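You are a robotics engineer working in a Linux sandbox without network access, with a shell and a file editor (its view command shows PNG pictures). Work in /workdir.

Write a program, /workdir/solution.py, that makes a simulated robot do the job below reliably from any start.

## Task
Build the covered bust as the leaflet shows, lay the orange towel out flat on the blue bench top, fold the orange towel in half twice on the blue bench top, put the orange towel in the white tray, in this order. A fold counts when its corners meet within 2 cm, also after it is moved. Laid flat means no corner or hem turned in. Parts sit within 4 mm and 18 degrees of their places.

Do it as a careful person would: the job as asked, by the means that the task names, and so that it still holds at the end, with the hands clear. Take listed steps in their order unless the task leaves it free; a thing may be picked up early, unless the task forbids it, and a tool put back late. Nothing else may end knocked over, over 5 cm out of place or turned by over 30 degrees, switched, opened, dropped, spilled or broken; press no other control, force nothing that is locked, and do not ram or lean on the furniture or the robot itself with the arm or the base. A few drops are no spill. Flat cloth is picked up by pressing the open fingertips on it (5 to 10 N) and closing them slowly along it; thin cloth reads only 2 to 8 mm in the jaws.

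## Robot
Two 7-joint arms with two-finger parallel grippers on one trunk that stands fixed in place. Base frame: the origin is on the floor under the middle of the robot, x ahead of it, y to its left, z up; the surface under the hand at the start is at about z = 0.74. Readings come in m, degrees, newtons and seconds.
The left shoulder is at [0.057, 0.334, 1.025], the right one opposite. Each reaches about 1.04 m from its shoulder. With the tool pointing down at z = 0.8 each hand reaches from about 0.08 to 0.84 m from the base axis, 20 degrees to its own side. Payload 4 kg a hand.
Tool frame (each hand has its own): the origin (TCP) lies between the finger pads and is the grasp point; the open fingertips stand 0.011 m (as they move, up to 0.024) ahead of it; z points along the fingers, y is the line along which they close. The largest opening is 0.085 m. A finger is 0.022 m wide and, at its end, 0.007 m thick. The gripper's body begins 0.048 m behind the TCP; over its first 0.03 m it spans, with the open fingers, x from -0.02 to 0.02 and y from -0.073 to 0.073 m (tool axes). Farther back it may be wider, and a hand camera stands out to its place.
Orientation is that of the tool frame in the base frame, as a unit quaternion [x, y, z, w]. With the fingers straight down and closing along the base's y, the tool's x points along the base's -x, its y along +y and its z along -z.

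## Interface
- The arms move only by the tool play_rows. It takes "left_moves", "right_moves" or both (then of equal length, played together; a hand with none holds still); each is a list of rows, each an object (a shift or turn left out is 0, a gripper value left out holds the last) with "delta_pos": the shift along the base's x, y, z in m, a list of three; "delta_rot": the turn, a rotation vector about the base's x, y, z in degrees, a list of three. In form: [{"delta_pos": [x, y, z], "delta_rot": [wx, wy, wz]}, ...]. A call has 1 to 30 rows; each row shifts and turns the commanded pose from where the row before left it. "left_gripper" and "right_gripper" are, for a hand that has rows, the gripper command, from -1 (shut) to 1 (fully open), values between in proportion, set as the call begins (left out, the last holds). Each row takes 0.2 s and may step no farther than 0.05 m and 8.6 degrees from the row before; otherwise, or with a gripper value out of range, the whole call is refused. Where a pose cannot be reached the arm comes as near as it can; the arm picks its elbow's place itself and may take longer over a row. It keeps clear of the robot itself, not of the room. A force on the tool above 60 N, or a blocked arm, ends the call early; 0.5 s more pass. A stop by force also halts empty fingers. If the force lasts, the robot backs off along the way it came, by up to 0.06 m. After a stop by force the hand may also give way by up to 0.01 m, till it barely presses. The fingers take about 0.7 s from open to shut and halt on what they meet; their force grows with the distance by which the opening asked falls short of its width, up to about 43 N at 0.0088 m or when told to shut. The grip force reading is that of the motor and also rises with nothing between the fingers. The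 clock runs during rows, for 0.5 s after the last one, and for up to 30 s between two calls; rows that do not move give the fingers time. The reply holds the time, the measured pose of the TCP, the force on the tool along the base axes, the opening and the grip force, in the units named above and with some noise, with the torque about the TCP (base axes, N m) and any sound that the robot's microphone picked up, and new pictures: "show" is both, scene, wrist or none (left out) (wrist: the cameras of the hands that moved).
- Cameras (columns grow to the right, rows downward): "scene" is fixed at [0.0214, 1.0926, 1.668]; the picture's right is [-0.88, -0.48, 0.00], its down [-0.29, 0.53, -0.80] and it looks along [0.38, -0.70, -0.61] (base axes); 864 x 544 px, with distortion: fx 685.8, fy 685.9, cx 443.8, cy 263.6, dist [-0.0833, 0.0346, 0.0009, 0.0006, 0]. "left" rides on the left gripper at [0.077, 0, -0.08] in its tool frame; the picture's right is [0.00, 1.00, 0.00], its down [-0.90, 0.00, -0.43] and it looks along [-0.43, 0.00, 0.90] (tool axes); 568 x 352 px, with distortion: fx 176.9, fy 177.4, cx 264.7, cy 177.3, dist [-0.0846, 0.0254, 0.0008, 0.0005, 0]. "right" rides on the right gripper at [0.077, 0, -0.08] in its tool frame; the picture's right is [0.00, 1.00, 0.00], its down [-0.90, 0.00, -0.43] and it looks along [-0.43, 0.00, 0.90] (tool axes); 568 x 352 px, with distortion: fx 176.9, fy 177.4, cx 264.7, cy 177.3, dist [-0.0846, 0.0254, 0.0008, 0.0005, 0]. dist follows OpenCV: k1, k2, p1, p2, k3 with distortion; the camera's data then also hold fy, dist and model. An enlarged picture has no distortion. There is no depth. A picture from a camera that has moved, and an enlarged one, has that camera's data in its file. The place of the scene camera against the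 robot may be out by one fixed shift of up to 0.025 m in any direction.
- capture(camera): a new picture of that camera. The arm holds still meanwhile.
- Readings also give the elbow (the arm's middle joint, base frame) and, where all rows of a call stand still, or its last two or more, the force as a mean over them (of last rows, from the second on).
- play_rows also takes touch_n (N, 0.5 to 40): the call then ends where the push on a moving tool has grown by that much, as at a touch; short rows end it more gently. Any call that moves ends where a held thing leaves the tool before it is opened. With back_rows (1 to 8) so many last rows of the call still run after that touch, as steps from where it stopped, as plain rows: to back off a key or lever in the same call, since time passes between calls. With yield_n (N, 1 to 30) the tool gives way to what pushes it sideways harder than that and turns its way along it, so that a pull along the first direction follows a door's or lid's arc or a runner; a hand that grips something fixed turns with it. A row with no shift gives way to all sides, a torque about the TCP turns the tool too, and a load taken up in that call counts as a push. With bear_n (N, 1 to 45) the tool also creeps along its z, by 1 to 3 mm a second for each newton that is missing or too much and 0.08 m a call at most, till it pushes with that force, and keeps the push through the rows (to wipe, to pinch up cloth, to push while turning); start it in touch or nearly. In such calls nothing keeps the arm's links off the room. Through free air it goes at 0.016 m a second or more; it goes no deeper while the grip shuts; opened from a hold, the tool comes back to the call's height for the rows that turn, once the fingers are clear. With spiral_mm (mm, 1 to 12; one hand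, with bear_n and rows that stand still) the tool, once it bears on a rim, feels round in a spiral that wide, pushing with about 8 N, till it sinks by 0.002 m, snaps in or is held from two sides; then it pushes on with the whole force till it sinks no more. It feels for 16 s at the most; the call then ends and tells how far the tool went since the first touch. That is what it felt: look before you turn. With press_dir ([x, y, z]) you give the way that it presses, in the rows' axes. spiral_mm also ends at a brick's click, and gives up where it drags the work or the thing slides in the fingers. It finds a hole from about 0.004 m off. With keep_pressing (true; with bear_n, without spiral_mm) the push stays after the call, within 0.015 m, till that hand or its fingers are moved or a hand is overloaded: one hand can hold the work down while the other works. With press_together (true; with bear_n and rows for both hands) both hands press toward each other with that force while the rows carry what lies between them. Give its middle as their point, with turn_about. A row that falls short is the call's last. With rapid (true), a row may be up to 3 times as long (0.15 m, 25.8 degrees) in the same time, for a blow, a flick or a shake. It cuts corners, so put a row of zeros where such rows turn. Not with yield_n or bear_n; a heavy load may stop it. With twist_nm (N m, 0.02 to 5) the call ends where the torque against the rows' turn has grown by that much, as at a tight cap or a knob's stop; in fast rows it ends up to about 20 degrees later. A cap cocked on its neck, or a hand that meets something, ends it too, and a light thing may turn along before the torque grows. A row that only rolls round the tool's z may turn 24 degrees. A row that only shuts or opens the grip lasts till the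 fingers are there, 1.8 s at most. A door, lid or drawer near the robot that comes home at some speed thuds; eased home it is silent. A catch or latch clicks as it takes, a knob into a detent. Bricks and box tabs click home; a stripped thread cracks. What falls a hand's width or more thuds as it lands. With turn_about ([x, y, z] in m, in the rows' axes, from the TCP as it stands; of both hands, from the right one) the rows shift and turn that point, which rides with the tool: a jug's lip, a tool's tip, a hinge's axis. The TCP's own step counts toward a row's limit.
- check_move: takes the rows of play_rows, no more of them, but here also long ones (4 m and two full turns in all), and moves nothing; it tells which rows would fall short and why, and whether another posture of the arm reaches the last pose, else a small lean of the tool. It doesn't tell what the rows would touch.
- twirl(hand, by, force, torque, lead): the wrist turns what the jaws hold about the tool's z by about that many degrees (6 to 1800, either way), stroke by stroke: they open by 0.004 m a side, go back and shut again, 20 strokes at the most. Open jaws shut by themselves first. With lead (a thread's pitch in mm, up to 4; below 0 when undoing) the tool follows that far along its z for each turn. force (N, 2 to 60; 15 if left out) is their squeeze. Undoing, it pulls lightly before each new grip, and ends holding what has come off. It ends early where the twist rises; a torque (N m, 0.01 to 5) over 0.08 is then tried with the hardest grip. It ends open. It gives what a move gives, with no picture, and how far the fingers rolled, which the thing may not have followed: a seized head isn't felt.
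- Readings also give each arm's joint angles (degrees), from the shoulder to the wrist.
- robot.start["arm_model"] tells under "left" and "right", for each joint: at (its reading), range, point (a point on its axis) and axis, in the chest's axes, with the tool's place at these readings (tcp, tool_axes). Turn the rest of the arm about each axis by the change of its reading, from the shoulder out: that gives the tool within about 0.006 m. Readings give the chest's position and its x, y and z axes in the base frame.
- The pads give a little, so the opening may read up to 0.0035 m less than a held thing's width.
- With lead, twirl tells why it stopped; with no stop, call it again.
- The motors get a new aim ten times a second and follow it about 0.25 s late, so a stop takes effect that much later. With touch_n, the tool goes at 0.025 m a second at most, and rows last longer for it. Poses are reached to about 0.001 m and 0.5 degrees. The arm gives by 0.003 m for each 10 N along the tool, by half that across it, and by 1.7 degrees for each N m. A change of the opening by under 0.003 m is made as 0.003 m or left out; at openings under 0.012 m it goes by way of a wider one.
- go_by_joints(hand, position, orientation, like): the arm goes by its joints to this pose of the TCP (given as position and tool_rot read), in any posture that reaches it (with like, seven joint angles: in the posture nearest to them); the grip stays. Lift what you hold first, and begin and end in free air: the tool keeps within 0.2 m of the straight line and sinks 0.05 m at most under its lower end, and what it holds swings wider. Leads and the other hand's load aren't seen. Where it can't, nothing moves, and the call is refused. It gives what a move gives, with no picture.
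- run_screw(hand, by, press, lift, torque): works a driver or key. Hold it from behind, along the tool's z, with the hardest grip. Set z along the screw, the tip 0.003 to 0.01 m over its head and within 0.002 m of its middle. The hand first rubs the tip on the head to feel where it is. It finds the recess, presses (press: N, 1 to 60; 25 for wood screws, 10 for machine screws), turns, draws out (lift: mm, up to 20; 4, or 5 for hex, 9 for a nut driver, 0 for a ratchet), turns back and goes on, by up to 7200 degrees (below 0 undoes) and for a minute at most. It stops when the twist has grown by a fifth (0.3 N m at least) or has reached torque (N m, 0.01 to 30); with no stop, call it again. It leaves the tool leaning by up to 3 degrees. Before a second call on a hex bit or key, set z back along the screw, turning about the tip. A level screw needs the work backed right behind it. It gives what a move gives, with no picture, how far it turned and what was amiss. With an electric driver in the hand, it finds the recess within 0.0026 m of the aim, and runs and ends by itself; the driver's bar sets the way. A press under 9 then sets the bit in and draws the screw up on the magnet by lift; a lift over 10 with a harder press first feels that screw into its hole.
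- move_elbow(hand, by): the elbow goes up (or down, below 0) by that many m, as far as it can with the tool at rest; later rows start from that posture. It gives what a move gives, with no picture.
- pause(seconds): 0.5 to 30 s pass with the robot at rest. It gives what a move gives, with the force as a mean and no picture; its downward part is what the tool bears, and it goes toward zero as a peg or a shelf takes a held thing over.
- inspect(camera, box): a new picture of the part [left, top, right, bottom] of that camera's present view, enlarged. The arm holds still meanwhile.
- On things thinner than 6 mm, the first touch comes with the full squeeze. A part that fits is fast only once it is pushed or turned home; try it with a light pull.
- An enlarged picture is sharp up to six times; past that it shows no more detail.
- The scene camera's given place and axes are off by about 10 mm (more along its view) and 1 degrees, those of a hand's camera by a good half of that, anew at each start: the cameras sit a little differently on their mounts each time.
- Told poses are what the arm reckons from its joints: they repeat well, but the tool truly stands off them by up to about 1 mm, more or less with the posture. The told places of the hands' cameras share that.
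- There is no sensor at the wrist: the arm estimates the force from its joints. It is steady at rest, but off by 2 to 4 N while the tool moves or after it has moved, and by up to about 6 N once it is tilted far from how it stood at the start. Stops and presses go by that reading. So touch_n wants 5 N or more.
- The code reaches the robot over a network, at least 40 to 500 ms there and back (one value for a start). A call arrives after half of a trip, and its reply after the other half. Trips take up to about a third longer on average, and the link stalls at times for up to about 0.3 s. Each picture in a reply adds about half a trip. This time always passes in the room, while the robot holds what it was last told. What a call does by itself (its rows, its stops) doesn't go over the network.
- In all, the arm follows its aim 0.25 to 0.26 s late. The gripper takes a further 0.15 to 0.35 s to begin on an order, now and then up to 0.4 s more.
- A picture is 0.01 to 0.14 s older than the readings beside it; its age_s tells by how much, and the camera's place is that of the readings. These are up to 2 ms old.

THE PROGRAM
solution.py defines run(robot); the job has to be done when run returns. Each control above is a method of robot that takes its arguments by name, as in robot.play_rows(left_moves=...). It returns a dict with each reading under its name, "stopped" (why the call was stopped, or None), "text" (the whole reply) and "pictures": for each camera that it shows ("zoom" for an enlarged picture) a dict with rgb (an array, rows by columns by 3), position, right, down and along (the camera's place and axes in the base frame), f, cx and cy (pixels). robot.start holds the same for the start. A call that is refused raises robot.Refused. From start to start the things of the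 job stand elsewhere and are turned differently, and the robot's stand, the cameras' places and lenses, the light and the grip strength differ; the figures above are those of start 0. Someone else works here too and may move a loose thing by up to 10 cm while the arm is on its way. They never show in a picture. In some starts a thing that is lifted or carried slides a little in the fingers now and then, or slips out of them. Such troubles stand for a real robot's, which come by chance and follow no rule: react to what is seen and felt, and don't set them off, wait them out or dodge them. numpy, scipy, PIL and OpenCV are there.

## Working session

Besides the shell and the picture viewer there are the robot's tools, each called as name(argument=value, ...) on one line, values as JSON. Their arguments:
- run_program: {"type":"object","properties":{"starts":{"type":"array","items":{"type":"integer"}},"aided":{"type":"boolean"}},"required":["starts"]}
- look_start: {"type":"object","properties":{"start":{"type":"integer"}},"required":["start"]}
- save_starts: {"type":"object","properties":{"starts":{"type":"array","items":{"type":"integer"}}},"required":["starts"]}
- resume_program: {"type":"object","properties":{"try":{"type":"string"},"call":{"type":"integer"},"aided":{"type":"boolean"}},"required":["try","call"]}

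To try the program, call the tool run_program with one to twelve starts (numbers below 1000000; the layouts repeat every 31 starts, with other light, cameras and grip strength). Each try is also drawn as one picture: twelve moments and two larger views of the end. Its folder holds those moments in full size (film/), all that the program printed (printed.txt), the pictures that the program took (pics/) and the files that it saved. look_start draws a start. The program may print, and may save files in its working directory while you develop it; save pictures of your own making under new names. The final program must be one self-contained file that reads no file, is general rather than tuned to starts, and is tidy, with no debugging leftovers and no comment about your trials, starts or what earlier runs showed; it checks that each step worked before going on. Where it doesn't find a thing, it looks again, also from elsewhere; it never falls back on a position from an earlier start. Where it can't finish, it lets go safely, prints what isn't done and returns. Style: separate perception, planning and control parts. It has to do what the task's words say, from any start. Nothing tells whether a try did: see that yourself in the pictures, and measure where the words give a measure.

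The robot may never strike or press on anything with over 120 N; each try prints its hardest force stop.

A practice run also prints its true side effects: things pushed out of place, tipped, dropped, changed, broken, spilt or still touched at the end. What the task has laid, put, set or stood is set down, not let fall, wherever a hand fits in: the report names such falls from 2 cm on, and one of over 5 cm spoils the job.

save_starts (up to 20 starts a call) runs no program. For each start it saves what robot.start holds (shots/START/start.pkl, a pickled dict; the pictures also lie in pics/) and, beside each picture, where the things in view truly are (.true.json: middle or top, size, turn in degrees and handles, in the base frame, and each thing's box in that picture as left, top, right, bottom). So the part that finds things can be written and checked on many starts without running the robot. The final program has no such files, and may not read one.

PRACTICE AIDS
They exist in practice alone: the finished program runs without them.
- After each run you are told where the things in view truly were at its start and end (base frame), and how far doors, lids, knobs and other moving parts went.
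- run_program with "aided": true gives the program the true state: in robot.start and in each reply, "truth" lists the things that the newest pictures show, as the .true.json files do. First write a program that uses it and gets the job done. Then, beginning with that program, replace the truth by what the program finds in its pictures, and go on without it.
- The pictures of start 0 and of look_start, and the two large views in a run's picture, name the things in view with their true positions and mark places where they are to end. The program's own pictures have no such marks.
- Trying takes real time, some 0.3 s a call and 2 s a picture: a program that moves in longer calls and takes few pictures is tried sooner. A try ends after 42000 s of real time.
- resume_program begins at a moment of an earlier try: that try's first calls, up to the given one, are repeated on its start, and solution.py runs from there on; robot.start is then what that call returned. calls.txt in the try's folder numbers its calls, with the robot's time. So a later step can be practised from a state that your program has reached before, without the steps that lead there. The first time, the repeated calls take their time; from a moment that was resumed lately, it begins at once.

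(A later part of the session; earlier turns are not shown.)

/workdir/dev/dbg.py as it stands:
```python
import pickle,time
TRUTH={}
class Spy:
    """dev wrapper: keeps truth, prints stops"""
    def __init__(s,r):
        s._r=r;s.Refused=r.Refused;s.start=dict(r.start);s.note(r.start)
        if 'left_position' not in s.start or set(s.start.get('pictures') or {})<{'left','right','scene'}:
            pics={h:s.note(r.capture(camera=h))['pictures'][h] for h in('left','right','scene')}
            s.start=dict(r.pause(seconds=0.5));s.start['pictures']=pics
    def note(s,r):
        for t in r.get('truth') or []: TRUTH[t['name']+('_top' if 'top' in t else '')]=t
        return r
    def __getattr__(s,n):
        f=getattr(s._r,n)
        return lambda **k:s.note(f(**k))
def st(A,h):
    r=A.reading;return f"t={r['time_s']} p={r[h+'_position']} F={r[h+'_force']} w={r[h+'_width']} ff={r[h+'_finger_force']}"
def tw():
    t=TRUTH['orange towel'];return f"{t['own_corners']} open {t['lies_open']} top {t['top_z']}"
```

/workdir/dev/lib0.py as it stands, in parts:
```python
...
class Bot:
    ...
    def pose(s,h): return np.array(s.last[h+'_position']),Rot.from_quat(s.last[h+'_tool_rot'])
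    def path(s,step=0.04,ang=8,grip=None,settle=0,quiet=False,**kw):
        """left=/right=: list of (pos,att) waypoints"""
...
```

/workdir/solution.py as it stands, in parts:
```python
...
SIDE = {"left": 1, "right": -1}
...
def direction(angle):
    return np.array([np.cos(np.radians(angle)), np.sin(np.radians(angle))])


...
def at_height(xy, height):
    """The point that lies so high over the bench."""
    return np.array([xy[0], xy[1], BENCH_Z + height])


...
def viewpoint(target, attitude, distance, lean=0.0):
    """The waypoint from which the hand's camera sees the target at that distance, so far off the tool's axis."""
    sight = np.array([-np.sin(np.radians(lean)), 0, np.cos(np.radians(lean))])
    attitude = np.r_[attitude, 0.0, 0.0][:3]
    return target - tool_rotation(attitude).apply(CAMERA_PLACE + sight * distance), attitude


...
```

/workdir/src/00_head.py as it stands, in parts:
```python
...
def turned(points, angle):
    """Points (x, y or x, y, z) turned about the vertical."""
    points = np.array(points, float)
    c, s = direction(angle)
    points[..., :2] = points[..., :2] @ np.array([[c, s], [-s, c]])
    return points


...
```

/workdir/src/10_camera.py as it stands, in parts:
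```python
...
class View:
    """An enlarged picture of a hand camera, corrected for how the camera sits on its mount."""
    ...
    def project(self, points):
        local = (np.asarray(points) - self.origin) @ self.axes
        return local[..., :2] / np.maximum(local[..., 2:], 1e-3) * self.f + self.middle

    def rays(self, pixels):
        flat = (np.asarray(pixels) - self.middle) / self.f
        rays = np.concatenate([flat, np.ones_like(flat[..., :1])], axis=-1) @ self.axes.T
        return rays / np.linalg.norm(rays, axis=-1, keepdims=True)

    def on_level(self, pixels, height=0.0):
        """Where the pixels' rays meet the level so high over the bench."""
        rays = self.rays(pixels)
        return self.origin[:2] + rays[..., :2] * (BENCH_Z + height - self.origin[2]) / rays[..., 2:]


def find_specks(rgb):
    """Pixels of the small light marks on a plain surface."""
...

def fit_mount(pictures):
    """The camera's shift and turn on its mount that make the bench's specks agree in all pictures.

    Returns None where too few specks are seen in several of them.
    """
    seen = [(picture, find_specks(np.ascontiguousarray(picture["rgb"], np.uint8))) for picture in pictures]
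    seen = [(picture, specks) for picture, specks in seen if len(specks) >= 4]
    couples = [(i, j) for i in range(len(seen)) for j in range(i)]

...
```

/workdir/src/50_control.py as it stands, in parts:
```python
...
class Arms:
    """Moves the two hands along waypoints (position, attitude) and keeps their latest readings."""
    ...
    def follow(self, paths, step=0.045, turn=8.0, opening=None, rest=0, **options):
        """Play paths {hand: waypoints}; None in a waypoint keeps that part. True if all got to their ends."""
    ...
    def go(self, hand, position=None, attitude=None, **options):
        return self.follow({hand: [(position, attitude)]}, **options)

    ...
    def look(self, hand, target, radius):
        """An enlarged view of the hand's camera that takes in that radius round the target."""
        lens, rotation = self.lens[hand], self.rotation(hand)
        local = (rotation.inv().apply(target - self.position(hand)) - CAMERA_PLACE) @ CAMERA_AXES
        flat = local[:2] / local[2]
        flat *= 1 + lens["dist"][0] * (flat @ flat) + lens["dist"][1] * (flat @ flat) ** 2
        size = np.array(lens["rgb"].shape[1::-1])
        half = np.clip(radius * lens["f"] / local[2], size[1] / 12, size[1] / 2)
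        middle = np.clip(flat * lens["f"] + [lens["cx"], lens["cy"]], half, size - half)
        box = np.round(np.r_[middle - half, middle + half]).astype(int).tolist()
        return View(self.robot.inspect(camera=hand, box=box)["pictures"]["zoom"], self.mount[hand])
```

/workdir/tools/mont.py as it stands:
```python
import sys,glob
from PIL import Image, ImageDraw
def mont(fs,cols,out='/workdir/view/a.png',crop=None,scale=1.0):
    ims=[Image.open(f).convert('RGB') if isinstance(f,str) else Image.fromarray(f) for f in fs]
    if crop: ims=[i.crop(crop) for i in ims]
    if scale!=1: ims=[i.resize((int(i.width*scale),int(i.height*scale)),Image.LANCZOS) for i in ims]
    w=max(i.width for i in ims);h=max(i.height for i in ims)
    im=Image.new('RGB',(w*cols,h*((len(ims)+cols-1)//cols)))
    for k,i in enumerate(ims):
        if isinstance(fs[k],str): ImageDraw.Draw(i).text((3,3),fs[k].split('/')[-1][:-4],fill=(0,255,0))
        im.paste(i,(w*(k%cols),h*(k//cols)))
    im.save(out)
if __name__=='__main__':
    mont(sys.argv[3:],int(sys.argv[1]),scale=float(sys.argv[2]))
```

run_program(starts=[0,24], aided=true)

```text
start 0: the program ran to its end; ended at 233 s after 154 calls; force stops 0; side effects: none; picture: runs/011_start0/film.png
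truly, at the start (base frame, m): walnut plinth middle [0.505, 0.332, 0.761], turned -121.0 degrees; grey bust neck middle [0.436, 0.429, 0.772], turned 59.0 degrees; grey bust head middle [0.427, 0.18, 0.773], turned -22.0 degrees; clear dust cover middle [0.668, 0.507, 0.825], turned 28.0 degrees; orange towel middle [0.556, -0.039, 0.758], its own corners [[0.532, 0.002, 0.741], [0.645, 0.035, 0.761], [0.614, -0.051, 0.775], [0.482, -0.156, 0.741]], 30% lying open; blue bench top top [0.72, 0.0, 0.74], turned -90.0 degrees; white tray top [0.56, -0.37, 0.744], turned -90.0 degrees; bust stand middle [0.665, 0.29, 0.757], turned -90.0 degrees; white tray middle [0.56, -0.37, 0.755], turned -90.0 degrees
truly, at the end (base frame, m): walnut plinth middle [0.505, 0.333, 0.761], turned -121.0 degrees; grey bust neck middle [0.437, 0.431, 0.772], turned 60.0 degrees; grey bust head middle [0.429, 0.179, 0.773], turned -21.0 degrees; clear dust cover middle [0.668, 0.507, 0.825], turned 28.0 degrees; orange towel middle [0.556, -0.039, 0.758], its own corners [[0.532, 0.002, 0.741], [0.645, 0.035, 0.761], [0.614, -0.051, 0.775], [0.482, -0.156, 0.741]], 30% lying open; blue bench top top [0.72, 0.0, 0.74], turned -90.0 degrees; white tray top [0.56, -0.37, 0.744], turned -90.0 degrees; white tray middle [0.56, -0.37, 0.755], turned -90.0 degrees; bust stand middle [0.665, 0.29, 0.757], turned -90.0 degrees; leaflet middle [0.894, -0.023, 0.873], turned -91.0 degrees
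left (array([ 0.001 ,  0.0007, -0.0041]), array([-0.06, -0.44,  0.71]))
right None
short clear dust cover 90 0 [-21.4, 57.6, -2.1, 6.2, 1.8, 116.3, 111.0]
short clear dust cover 180 0 [-20.5, 58.3, -1.4, 5.2, 1.3, 116.7, 95.2]
walnut plinth 59.0 59.0 t=134.9 p=[0.5043, 0.3317, 0.7662] F=[-0.1, 0.6, 0.5] w=0.0459 ff=43.0
t=160.7 p=[0.5052, 0.3324, 0.7663] F=[-0.4, -0.3, 1.6] w=0.0459 ff=42.3
grey bust neck 59.0 239.0 t=171.0 p=[0.4357, 0.4289, 0.7751] F=[-1.9, -0.4, 4.6] w=0.0373 ff=42.6
t=194.2 p=[0.4369, 0.4288, 0.7787] F=[-4.0, -0.8, 12.2] w=0.037 ff=42.4
grey bust head 158.0 158.0 t=206.8 p=[0.438, 0.1765, 0.7701] F=[-1.1, 0.1, 1.7] w=0.0399 ff=42.8
t=229.3 p=[0.4386, 0.175, 0.7703] F=[0.4, 0.1, 0.7] w=0.0399 ff=42.6
178.1304178237915

start 24: the program ran to its end; ended at 277 s after 156 calls; force stops 0; side effects: none; picture: runs/011_start24/film.png
truly, at the start (base frame, m): walnut plinth middle [0.489, 0.493, 0.761], turned 112.0 degrees; grey bust neck middle [0.539, 0.383, 0.772], turned -19.0 degrees; grey bust head middle [0.547, 0.192, 0.773], turned 16.0 degrees; clear dust cover middle [0.692, 0.552, 0.825], turned 144.0 degrees; orange towel middle [0.688, 0.005, 0.76], its own corners [[0.649, 0.038, 0.741], [0.744, 0.107, 0.755], [0.741, 0.004, 0.763], [0.633, -0.119, 0.741]], 30% lying open; blue bench top top [0.77, 0.05, 0.74], turned -90.0 degrees; white tray top [0.61, -0.32, 0.744], turned -90.0 degrees; bust stand middle [0.715, 0.34, 0.757], turned -90.0 degrees; white tray middle [0.61, -0.32, 0.755], turned -90.0 degrees
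truly, at the end (base frame, m): walnut plinth middle [0.489, 0.493, 0.761], turned 112.0 degrees; grey bust neck middle [0.539, 0.383, 0.772], turned -18.0 degrees; grey bust head middle [0.546, 0.191, 0.773], turned 17.0 degrees; clear dust cover middle [0.692, 0.552, 0.825], turned 144.0 degrees; orange towel middle [0.688, 0.005, 0.76], its own corners [[0.649, 0.038, 0.741], [0.744, 0.107, 0.755], [0.741, 0.004, 0.763], [0.633, -0.119, 0.741]], 30% lying open; blue bench top top [0.77, 0.05, 0.74], turned -90.0 degrees; white tray top [0.61, -0.32, 0.744], turned -90.0 degrees; white tray middle [0.61, -0.32, 0.755], turned -90.0 degrees; bust stand middle [0.715, 0.34, 0.757], turned -90.0 degrees
left (array([0.002 , 0.0027, 0.0017]), array([-0.13,  0.27,  0.08]))
right (array([ 0.0008, -0.0002, -0.0007]), array([-0.17,  0.05,  0.24]))
short grey bust head 190 22 [-1.5, 71.7, -16.2, 6.8, 2.8, 118.4, -38.1]
short grey bust head 150 22 [0.5, 71.1, -15.5, 8.0, 3.8, 117.5, -34.1]
short grey bust neck 190 22 [-21.2, 68.8, 8.6, 12.4, -18.9, 117.4, -30.6]
short grey bust neck 150 22 [0.5, 68.5, 9.7, 12.1, -4.5, 116.8, 12.2]
short clear dust cover 90 0 [-22.1, 59.7, -1.1, 2.7, 0.9, 117.4, 112.0]
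short clear dust cover 180 0 [-21.6, 60.6, -0.7, 1.1, 0.6, 117.8, 100.1]
walnut plinth 112.0 292.0 t=168.5 p=[0.4884, 0.4925, 0.7662] F=[-0.2, 0.6, -1.0] w=0.0459 ff=19.8
t=195.4 p=[0.4889, 0.4935, 0.7661] F=[0.7, 0.0, -1.6] w=0.0459 ff=19.8
grey bust neck 161.0 161.0 t=208.0 p=[0.5392, 0.3826, 0.7743] F=[-1.1, -0.9, -0.7] w=0.0371 ff=19.7
t=233.1 p=[0.5391, 0.3833, 0.7744] F=[-0.9, 1.0, -0.8] w=0.0371 ff=19.8
grey bust head 196.0 196.0 t=246.5 p=[0.5592, 0.1954, 0.7702] F=[0.2, 0.2, 2.0] w=0.0401 ff=20.0
t=272.5 p=[0.5582, 0.1951, 0.77] F=[-1.1, 0.4, -1.2] w=0.0401 ff=20.3
206.9464931488037
```

```bash
cd /workdir; cat src/*.py > dev/sol.py; cat > tools/v3.py <<'E'
import sys,pickle;sys.path[:0]=['/workdir/dev','/workdir/tools']
from sol import *
from mont import mont
d=pickle.load(open('/workdir/runs/011_start0/e5.pkl','rb'))
ims=[]
for n in('walnut plinth','grey bust neck','grey bust head'):
    v,u,g,gz=d['hold '+n]
    ims+=[p['rgb'][:,80:490] for p in v[1:]]+[q[0]['rgb'][:,80:490] for q in u]
mont(ims,4)
E
python3 tools/v3.py
```

```text
(no output)
```

View /workdir/view/a.png

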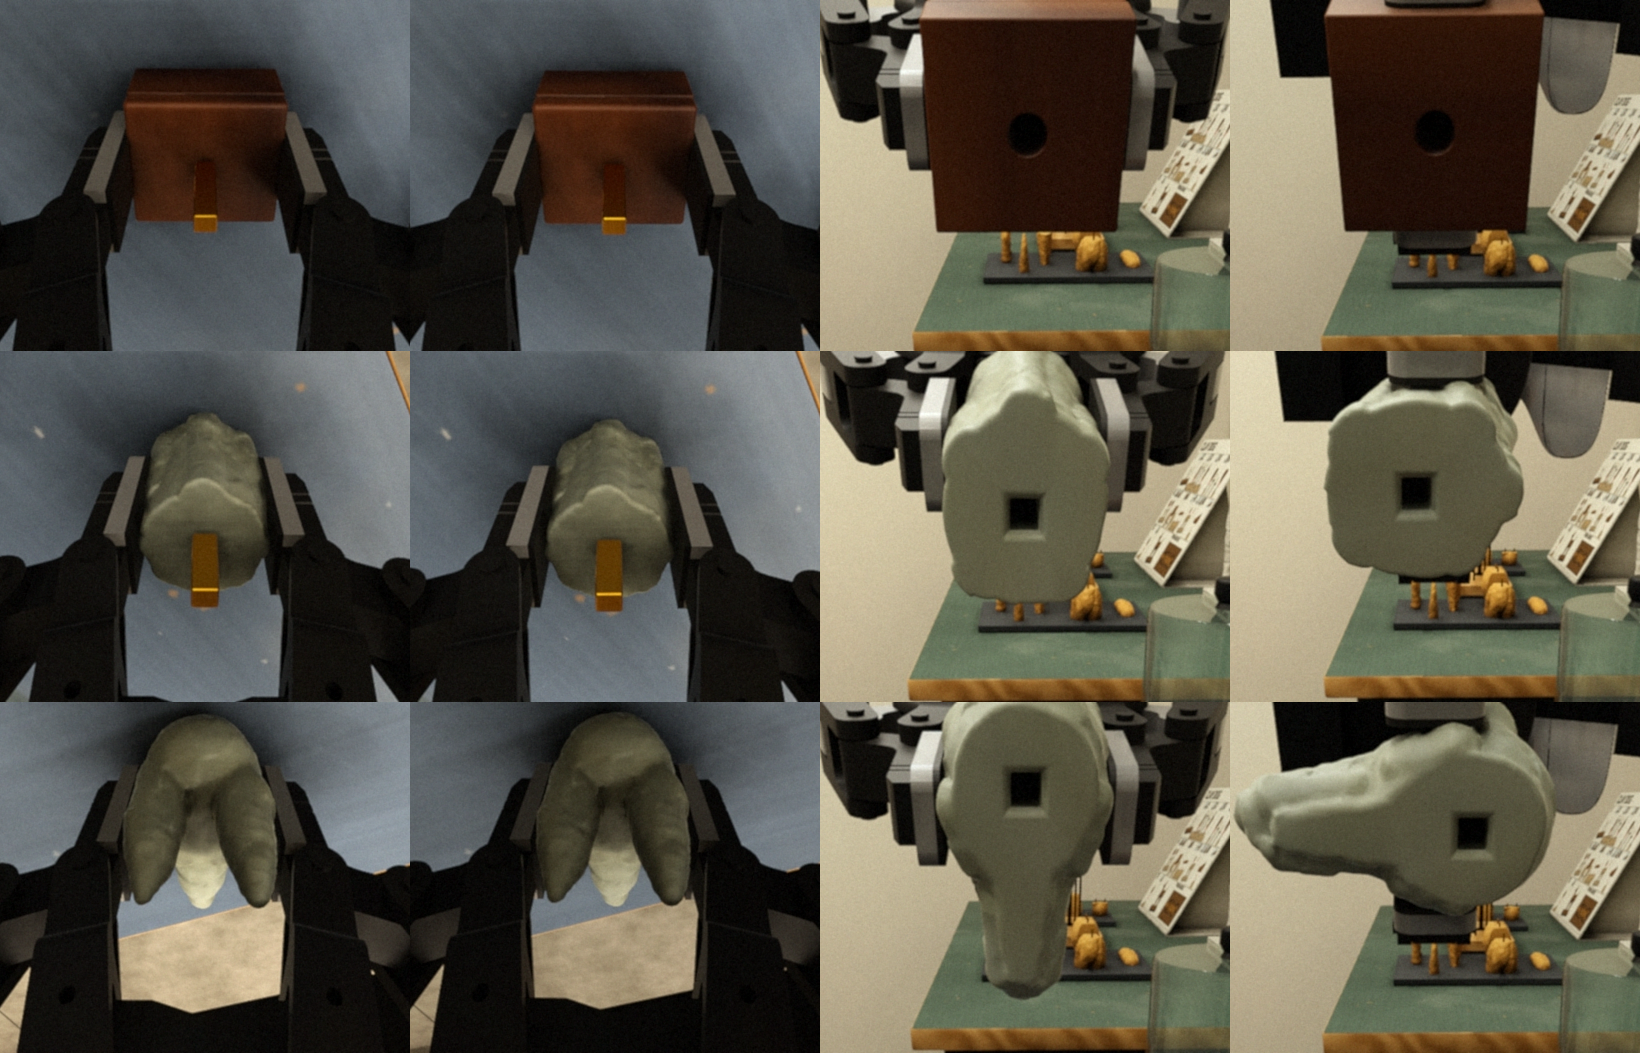

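```bash
cd /workdir; cat > dev/model.py <<'E'
import sys,pickle;sys.path[:0]=['/workdir/dev','/workdir/tools']
from sol import *
from mont import mont
from scipy import ndimage as ndi
D={s:pickle.load(open(f'/workdir/runs/011_start{s}/e5.pkl','rb')) for s in(0,24)}
def chroma(rgb):
    f=np.log(cv2.GaussianBlur(rgb.astype(np.float32),(0,0),1.0)+3)
    return f[...,0]-f[...,1],f[...,1]-f[...,2],f[...,1]
def mask(v,c):
    rg,gb,l=chroma(v.rgb);b=np.median(gb)
    m=(gb-b>0.19).astype(np.uint8)
    m=cv2.morphologyEx(m,cv2.MORPH_OPEN,np.ones((5,5),np.uint8))
    n,lab=cv2.connectedComponents(m);u=v.project(c).astype(int)
    return ndi.binary_fill_holes(lab==lab[u[1],u[0]]) if lab[u[1],u[0]] else None
if __name__=='__main__':
  # holes
  for s,d in D.items():
    for n in('walnut plinth','grey bust neck','grey bust head'):
        v,u,(gp,gq),gz=d['hold '+n];t=d['truth'][n];O=[];R_=[]
        for pic,p,q in u:
            V=View(pic,d['mount']['right']);R=Rotation.from_quat(q)
            g=cv2.GaussianBlur(V.rgb[...,0].astype(np.float32),(0,0),1.5)
            c=V.project(p+R.apply([0,0,gz])).astype(int);w=g[c[1]-55:c[1]+55,c[0]-55:c[0]+55]
            m=w<0.5*(w.min()+np.median(w))*0.85;lab,k=ndi.label(m);i=lab.ravel()[w.argmin()]
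            yy,xx=np.nonzero(lab==i);px=np.array([xx.mean(),yy.mean()])+c-55
            o=R.inv().apply(V.origin-p);r=R.inv().apply(V.rays(px));zz=gp[2]-0.74-0.0015
            X=o+r*(zz-o[2])/r[2];W=gp+Rotation.from_quat(gq).apply(X)
            print(s,n,'hole in part frame',(turned((W-t['centre'])[:2],-(t['yaw']+180))*1000).round(1),'size',round(np.sqrt(len(xx))*0.2/V.f*1000,1))
  # pegs
  for s,d in D.items():
    for n in('walnut plinth','grey bust neck','bust stand'):
        t=d['truth'][n];out=[]
        for pic in d[n][:6]:
            V=View(pic,d['mount']['left']);rg,gb,l=chroma(V.rgb)
            sc=gb*(gb>0.75)*np.exp(l);m=sc>0.5*sc.max();lab,k=ndi.label(m);yy,xx=np.nonzero(lab==lab.ravel()[sc.argmax()])
            P=V.on_level(np.c_[xx,yy],t['foot_top_z'][1]-0.74)
            out.append((turned(P.mean(0)-t['centre'][:2],-(t['yaw']+180))*1000).round(1).tolist())
        print(s,n,'peg',out)
  ims=[]
  for n in('grey bust head','grey bust neck'):
    for s,idx in((0,(1,7,9)),(24,(0,8,11))):
        for i in idx:
            V=View(D[s][n][i],D[s]['mount']['left']);m=mask(V,np.array(D[s]['truth'][n]['centre']));im=V.rgb.copy()
            cv2.drawContours(im,cv2.findContours(m.astype(np.uint8),0,1)[0],-1,(255,0,0),1);ims.append(im[30:330,140:430])
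  mont(ims,6)
E
python3 dev/model.py
```

```text
0 walnut plinth hole in part frame [-10.   -0.4] size 8.0
0 walnut plinth hole in part frame [-1.5  9.9] size 7.9
0 grey bust neck hole in part frame [4.8 0.3] size 8.2
0 grey bust neck hole in part frame [-3.8 -9.4] size 8.3
0 grey bust head hole in part frame [-12.6 -12.8] size 2.8
0 grey bust head hole in part frame [-20.6   8.5] size 7.0
24 walnut plinth hole in part frame [ 0.4 -0.3] size 8.4
24 walnut plinth hole in part frame [ 1.  -1.2] size 8.6
24 grey bust neck hole in part frame [-5.9 -0.4] size 7.9
24 grey bust neck hole in part frame [-5.9  0.6] size 7.6
24 grey bust head hole in part frame [-18.9  -0.8] size 7.8
24 grey bust head hole in part frame [-19.    0.4] size 7.7
0 walnut plinth peg [[-0.7, 1.5], [0.4, -1.6], [2.2, -0.9], [2.0, 1.2], [-0.1, 2.6], [-1.3, 1.4]]
0 grey bust neck peg [[7.6, -2.0], [6.7, 1.0], [7.4, 1.0], [5.4, -2.2], [7.0, -2.9], [6.4, -3.3]]
0 bust stand peg [[-22.2, 2.1], [-21.1, 1.3]]
24 walnut plinth peg [[-0.5, -0.9], [0.1, -1.3], [0.5, -0.8], [0.1, -0.9], [-0.1, -0.7], [-0.4, -0.8]]
24 grey bust neck peg [[7.8, -0.9], [8.0, 0.2], [7.6, -0.2], [7.3, -0.3], [7.3, -0.6], [7.6, -0.7]]
24 bust stand peg [[-21.8, 1.1], [-21.7, 0.4]]
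```

View /workdir/view/a.png

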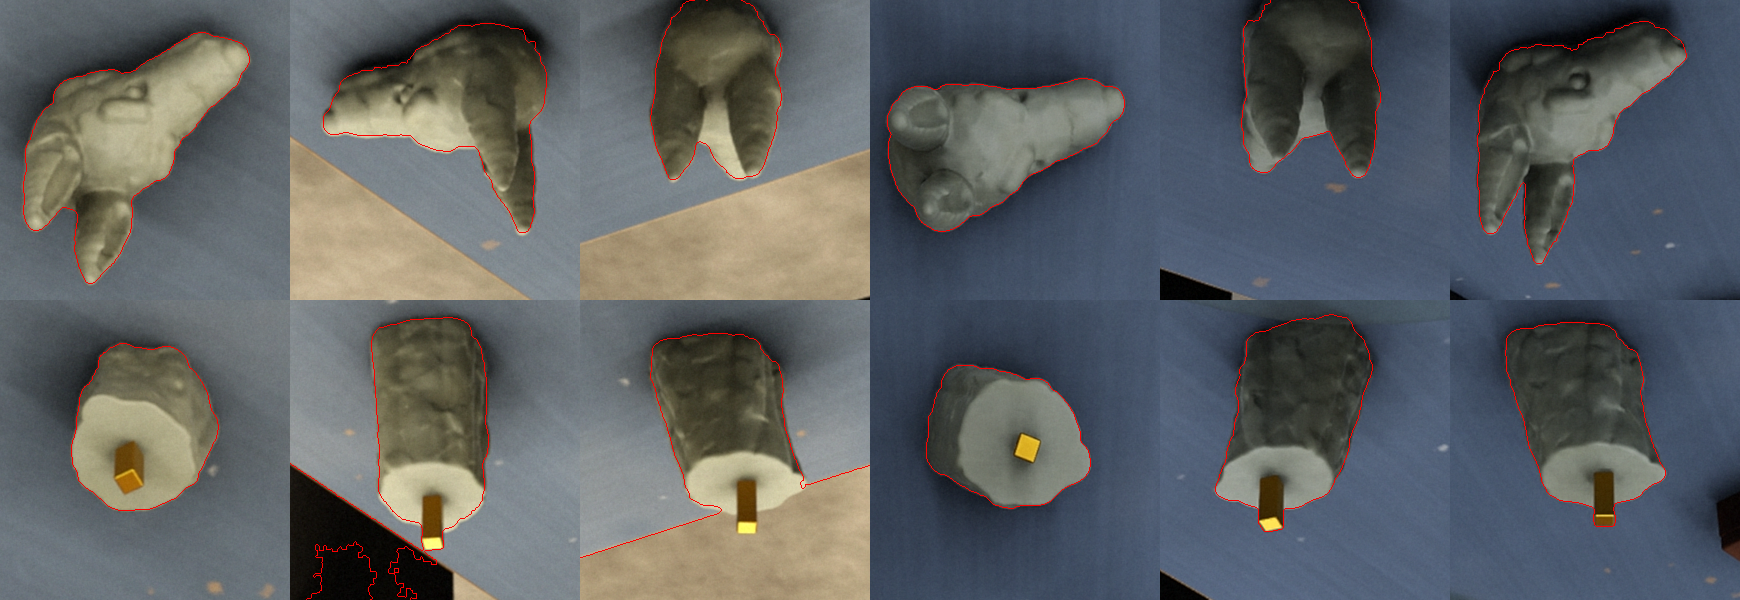

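```bash
cd /workdir
cat > dev/model2.py <<'E'
from model import *
HOLE={'grey bust head':-0.0192,'grey bust neck':-0.0062}
for n,K in(('grey bust head',26),('grey bust neck',22)):
    d=D[24];t=d['truth'][n];yaw=t['yaw']+180;org=np.r_[np.array(t['centre'][:2])+direction(yaw)*HOLE[n],0.74]
    O=[];R=[];views=[]
    for pic in d[n]:
        V=View(pic,d['mount']['left']);m=mask(V,np.array(t['centre']))
        if m is None or m.mean()>0.25 or m[0].any() or m[-1].any(): continue
        views.append((V,m))
        c=max(cv2.findContours(m.astype(np.uint8),0,1)[0],key=len)[::6,0].astype(float)
        O.append(np.tile(turned(V.origin-org,-yaw),(len(c),1)));R.append(turned(V.rays(c),-yaw))
    print(n,len(views));O=np.concatenate(O)*1000;R=np.concatenate(R)
    g=np.stack(np.meshgrid(np.arange(-30,70),np.arange(-28,29),np.arange(-3,70),indexing='ij'),-1).astype(float)
    W=turned(g/1000,yaw)+org;occ=np.ones(g.shape[:3],bool)
    for V,m in views:
        u=np.round(V.project(W)).astype(int);m2=ndi.binary_dilation(m,iterations=1)
        occ&=m2[np.clip(u[...,1],0,350),np.clip(u[...,0],0,567)]
    occ&=g[...,2]>=-1
    if 'neck' in n: occ&=(g[...,2]<=46.5)|(np.hypot(g[...,0]-13.7,g[...,1])<4.3)&(g[...,2]<=64)
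    dt=ndi.distance_transform_edt(occ)-0.3;surf=g[occ&(dt<1.2)];cand=g[occ&(dt>2)][::3];cr=dt[occ&(dt>2)][::3]
    gap=np.full(len(surf),6.0);S=[];sub=surf[::3];gap=gap[::3]
    Dm=np.clip(np.linalg.norm(cand[:,None].astype(np.float32)-sub[None].astype(np.float32),axis=2)-cr[:,None].astype(np.float32),0,6)
    for k in range(K):
        i=(np.minimum(Dm,gap[None].astype(np.float32))**2).sum(1).argmin();S.append([*cand[i],cr[i]]);gap=np.minimum(gap,Dm[i])
    S=np.array(S);S0=S.copy()
    def res(x):
        S=x.reshape(-1,4);v=S[None,:,:3]-O[:,None];dd=np.linalg.norm(np.cross(v,R[:,None]),axis=2)-S[:,3]
        return np.r_[dd.min(1),(x-S0.ravel())*0.15]
    print('before',res(S.ravel())[:len(O)].std())
    S=least_squares(res,S.ravel(),loss='soft_l1',max_nfev=40).x.reshape(-1,4)
    r=res(S.ravel())[:len(O)];print('after',r.std(),np.abs(r).max());print(np.round(S,1).tolist())
E
cd dev; time python3 model2.py
```

```text
grey bust head 13
before 0.7239222379296235
after 0.4600363481342823 2.155742811656001
[[1.4, -2.5, 17.1, 16.4], [9.4, 0.5, 12.8, 18.6], [44.9, 0.1, 11.1, 10.3], [-2.1, -12.0, 39.3, 7.8], [-3.0, 11.2, 47.2, 6.7], [31.2, 0.1, 12.3, 12.0], [-4.1, -11.2, 53.4, 5.1], [-1.6, 11.5, 36.0, 8.0], [0.4, 2.9, 14.9, 15.7], [-4.9, 11.3, 59.0, 4.1], [15.2, -0.6, 18.3, 16.1], [-1.3, -11.3, 31.9, 8.4], [-0.1, -0.1, 13.8, 17.9], [54.2, 0.1, 15.8, 5.0], [6.0, 12.2, 6.8, 8.0], [6.5, -10.7, 8.2, 9.3], [5.1, -0.8, 30.5, 6.7], [39.3, -1.0, 9.0, 10.0], [40.0, 0.1, 13.0, 10.0], [-1.7, 12.1, 29.0, 7.9], [-4.7, -11.5, 60.6, 2.7], [-3.2, -12.0, 46.8, 6.6], [15.4, -7.4, 8.3, 9.6], [-0.5, -0.1, 11.7, 17.5], [-4.2, 3.1, 3.0, 9.9], [24.4, -0.2, 14.1, 12.9]]
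grey bust neck 12
before 1.4441405371506775
after 0.5175132794798327 2.0029283946656946
[[7.2, -0.3, 31.1, 17.8], [7.0, -0.0, 15.0, 16.7], [-2.0, 3.3, 13.4, 13.3], [15.6, 0.3, 33.9, 12.8], [-0.3, -3.1, 6.4, 16.2], [13.7, -0.6, 62.2, 3.6], [9.8, -8.2, 4.9, 11.0], [16.6, -0.1, 5.7, 10.1], [10.5, 9.2, 4.9, 9.6], [-9.5, 7.6, 2.2, 8.5], [25.8, -0.1, 45.4, 6.5], [11.6, -8.5, 42.9, 9.3], [7.7, -0.7, 18.6, 18.0], [4.1, -5.4, 40.4, 11.0], [14.6, 3.8, 42.0, 12.5], [-0.5, 4.0, 21.7, 12.3], [-10.8, -1.2, 2.0, 8.0], [6.5, 2.3, 39.2, 13.8], [-10.0, -9.9, 2.7, 7.5], [19.4, -7.3, 44.8, 7.0], [0.9, 8.4, 3.5, 10.2], [14.0, -0.0, 52.0, 3.7]]
real	0m17.395s
user	0m20.299s
sys	0m3.275s
```

```bash
cd /workdir; cat > tools/v3.py <<'E'
import sys,pickle;sys.path[:0]=['/workdir/dev','/workdir/tools']
from sol import *
from mont import mont
ims=[]
for s in(0,24):
    d=pickle.load(open(f'/workdir/runs/011_start{s}/e5.pkl','rb'))
    ims+=[p['rgb'][:,80:490] for p in d['clear dust cover']+d['bust stand']]
mont(ims,4)
E
python3 tools/v3.py
```

```text
(no output)
```

View /workdir/view/a.png

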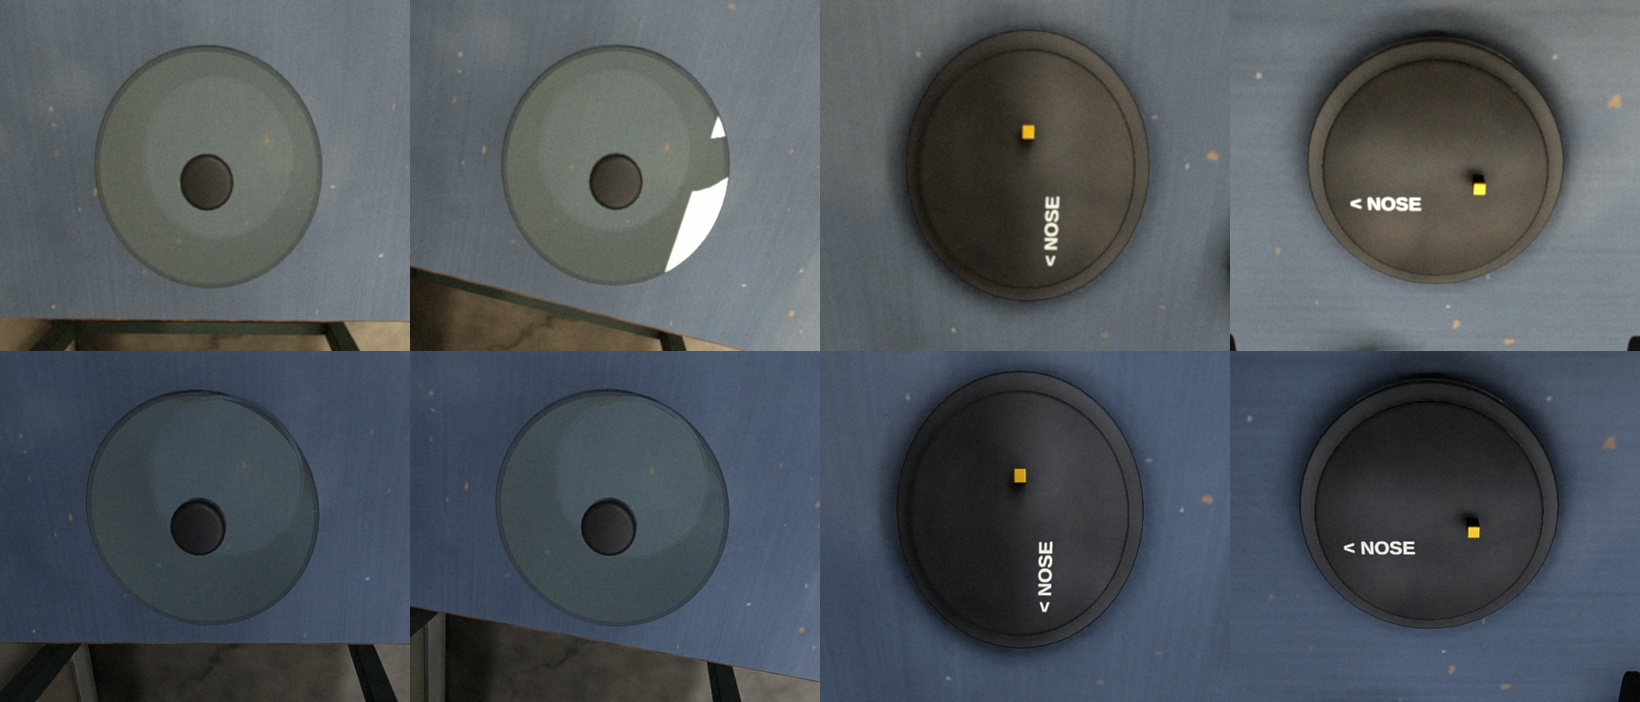

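```bash
cd /workdir; df -h . | tail -1; python3 - <<'E'
s=open('src/10_camera.py').read()
a=s.index('def fit_mount')
s=s[:a]+'''def fit_mount(stations):
    """The camera's shift and turn on its mount that make the bench's specks agree from all stations.

    A station is a list of pictures from one pose. Returns None where too few specks agree.
    """
    seen = [[(picture, find_specks(np.ascontiguousarray(picture["rgb"], np.uint8))) for picture in pictures]
            for pictures in stations]
    seen = [station for station in seen if sum(len(specks) for _, specks in station) >= 5]
    couples = [(i, j) for i in range(len(seen)) for j in range(i)]

    def places(mount):
        return [np.concatenate([View(picture, mount).on_level(specks) for picture, specks in station])
                for station in seen]

    def misfit(mount):
        spots = places(mount)
        gaps = np.concatenate([(spots[i][a] - spots[j][b]).ravel() for i, j, a, b in matches])
        return np.r_[gaps / 0.0005, mount[:3] / 0.005, mount[3:] / 0.01]

    mount, matches = np.zeros(6), []
    spots = places(mount)
    for i, j in couples:
        shifts = spots[i][:, None] - spots[j][None]
        a, b = np.nonzero(np.linalg.norm(shifts, axis=2) < 0.035)
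        if len(a):
            agree = np.linalg.norm(shifts[a, b][:, None] - shifts[a, b][None], axis=2) < 0.003
            best = agree[agree.sum(axis=1).argmax()]
            if best.sum() >= 7:
                matches.append((i, j, a[best], b[best]))
    if len(matches) < 3:
        return None
    for gate in (0.004, 0.003, 0.002):
        mount = least_squares(misfit, mount, loss="cauchy", x_scale=0.001).x
        spots, matches = places(mount), []
        for i, j in couples:
            gaps, nearest = cKDTree(spots[j]).query(spots[i])
            matches.append((i, j, np.nonzero(gaps < gate)[0], nearest[gaps < gate]))
    if sum(len(match[2]) for match in matches) < 40:
        return None
    return least_squares(misfit, mount, loss="soft_l1", x_scale=0.001).x

'''
open('src/10_camera.py','w').write(s)
s=open('src/50_control.py').read()
s=s.replace('''        box = np.round(np.r_[middle - half, middle + half]).astype(int).tolist()
        return View(self.robot.inspect(camera=hand, box=box)["pictures"]["zoom"], self.mount[hand])
''','''        return self._enlarge(hand, np.r_[middle - half, middle + half])

    def look_around(self, hand):
        """Four overlapping views that take in what the hand's camera sees clear of the fingers."""
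        return [self._enlarge(hand, np.array([left, top, left + 216, top + 134]))
                for top in (0, 100) for left in (70, 244)]

    def _enlarge(self, hand, box):
        reply = self.robot.inspect(camera=hand, box=np.round(box).astype(int).tolist())
        return View(reply["pictures"]["zoom"], self.mount[hand])
''')
open('src/50_control.py','w').write(s)
E
cat > dev/e6.py <<'E'
def run(robot):
    A=Arms(Spy(robot));out={};t0=time.time()
    pics={'left':[],'right':[]}
    if A.yaw['left']>180: A.go('left',[0.5,0.3,1.03],150)
    for yaw,tx,ty,ql,qr in [(30,0,0,(0.58,0.12),(0.58,-0.33)),(95,12,0,(0.60,0.30),(0.60,-0.22)),(170,20,0,(0.60,0.45),(0.60,-0.08)),(240,10,0,(0.58,0.30),(0.58,-0.22)),(180,15,0,(0.58,0.10),(0.58,-0.38)),(100,12,10,(0.62,0.48),(0.58,-0.12))]:
        Q={'left':at_height(ql,0),'right':at_height(qr,0)}
        ok=A.follow({h:[viewpoint(Q[h],[s*yaw,tx,s*ty],0.38,12)] for h,s in SIDE.items()},rest=1)
        for h in SIDE: pics[h].append([v.picture for v in A.look_around(h)])
        if not ok: print('short',yaw,A.reading['left_joint angles'],A.reading['right_joint angles'])
    out['cal']=pics;out['truth']=dict(TRUTH)
    pickle.dump(out,open('e6.pkl','wb'))
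E
cat src/*.py dev/dbg.py dev/e6.py > solution.py
```

```text
/dev/vda        252G  1.8G   80G   3% /
```

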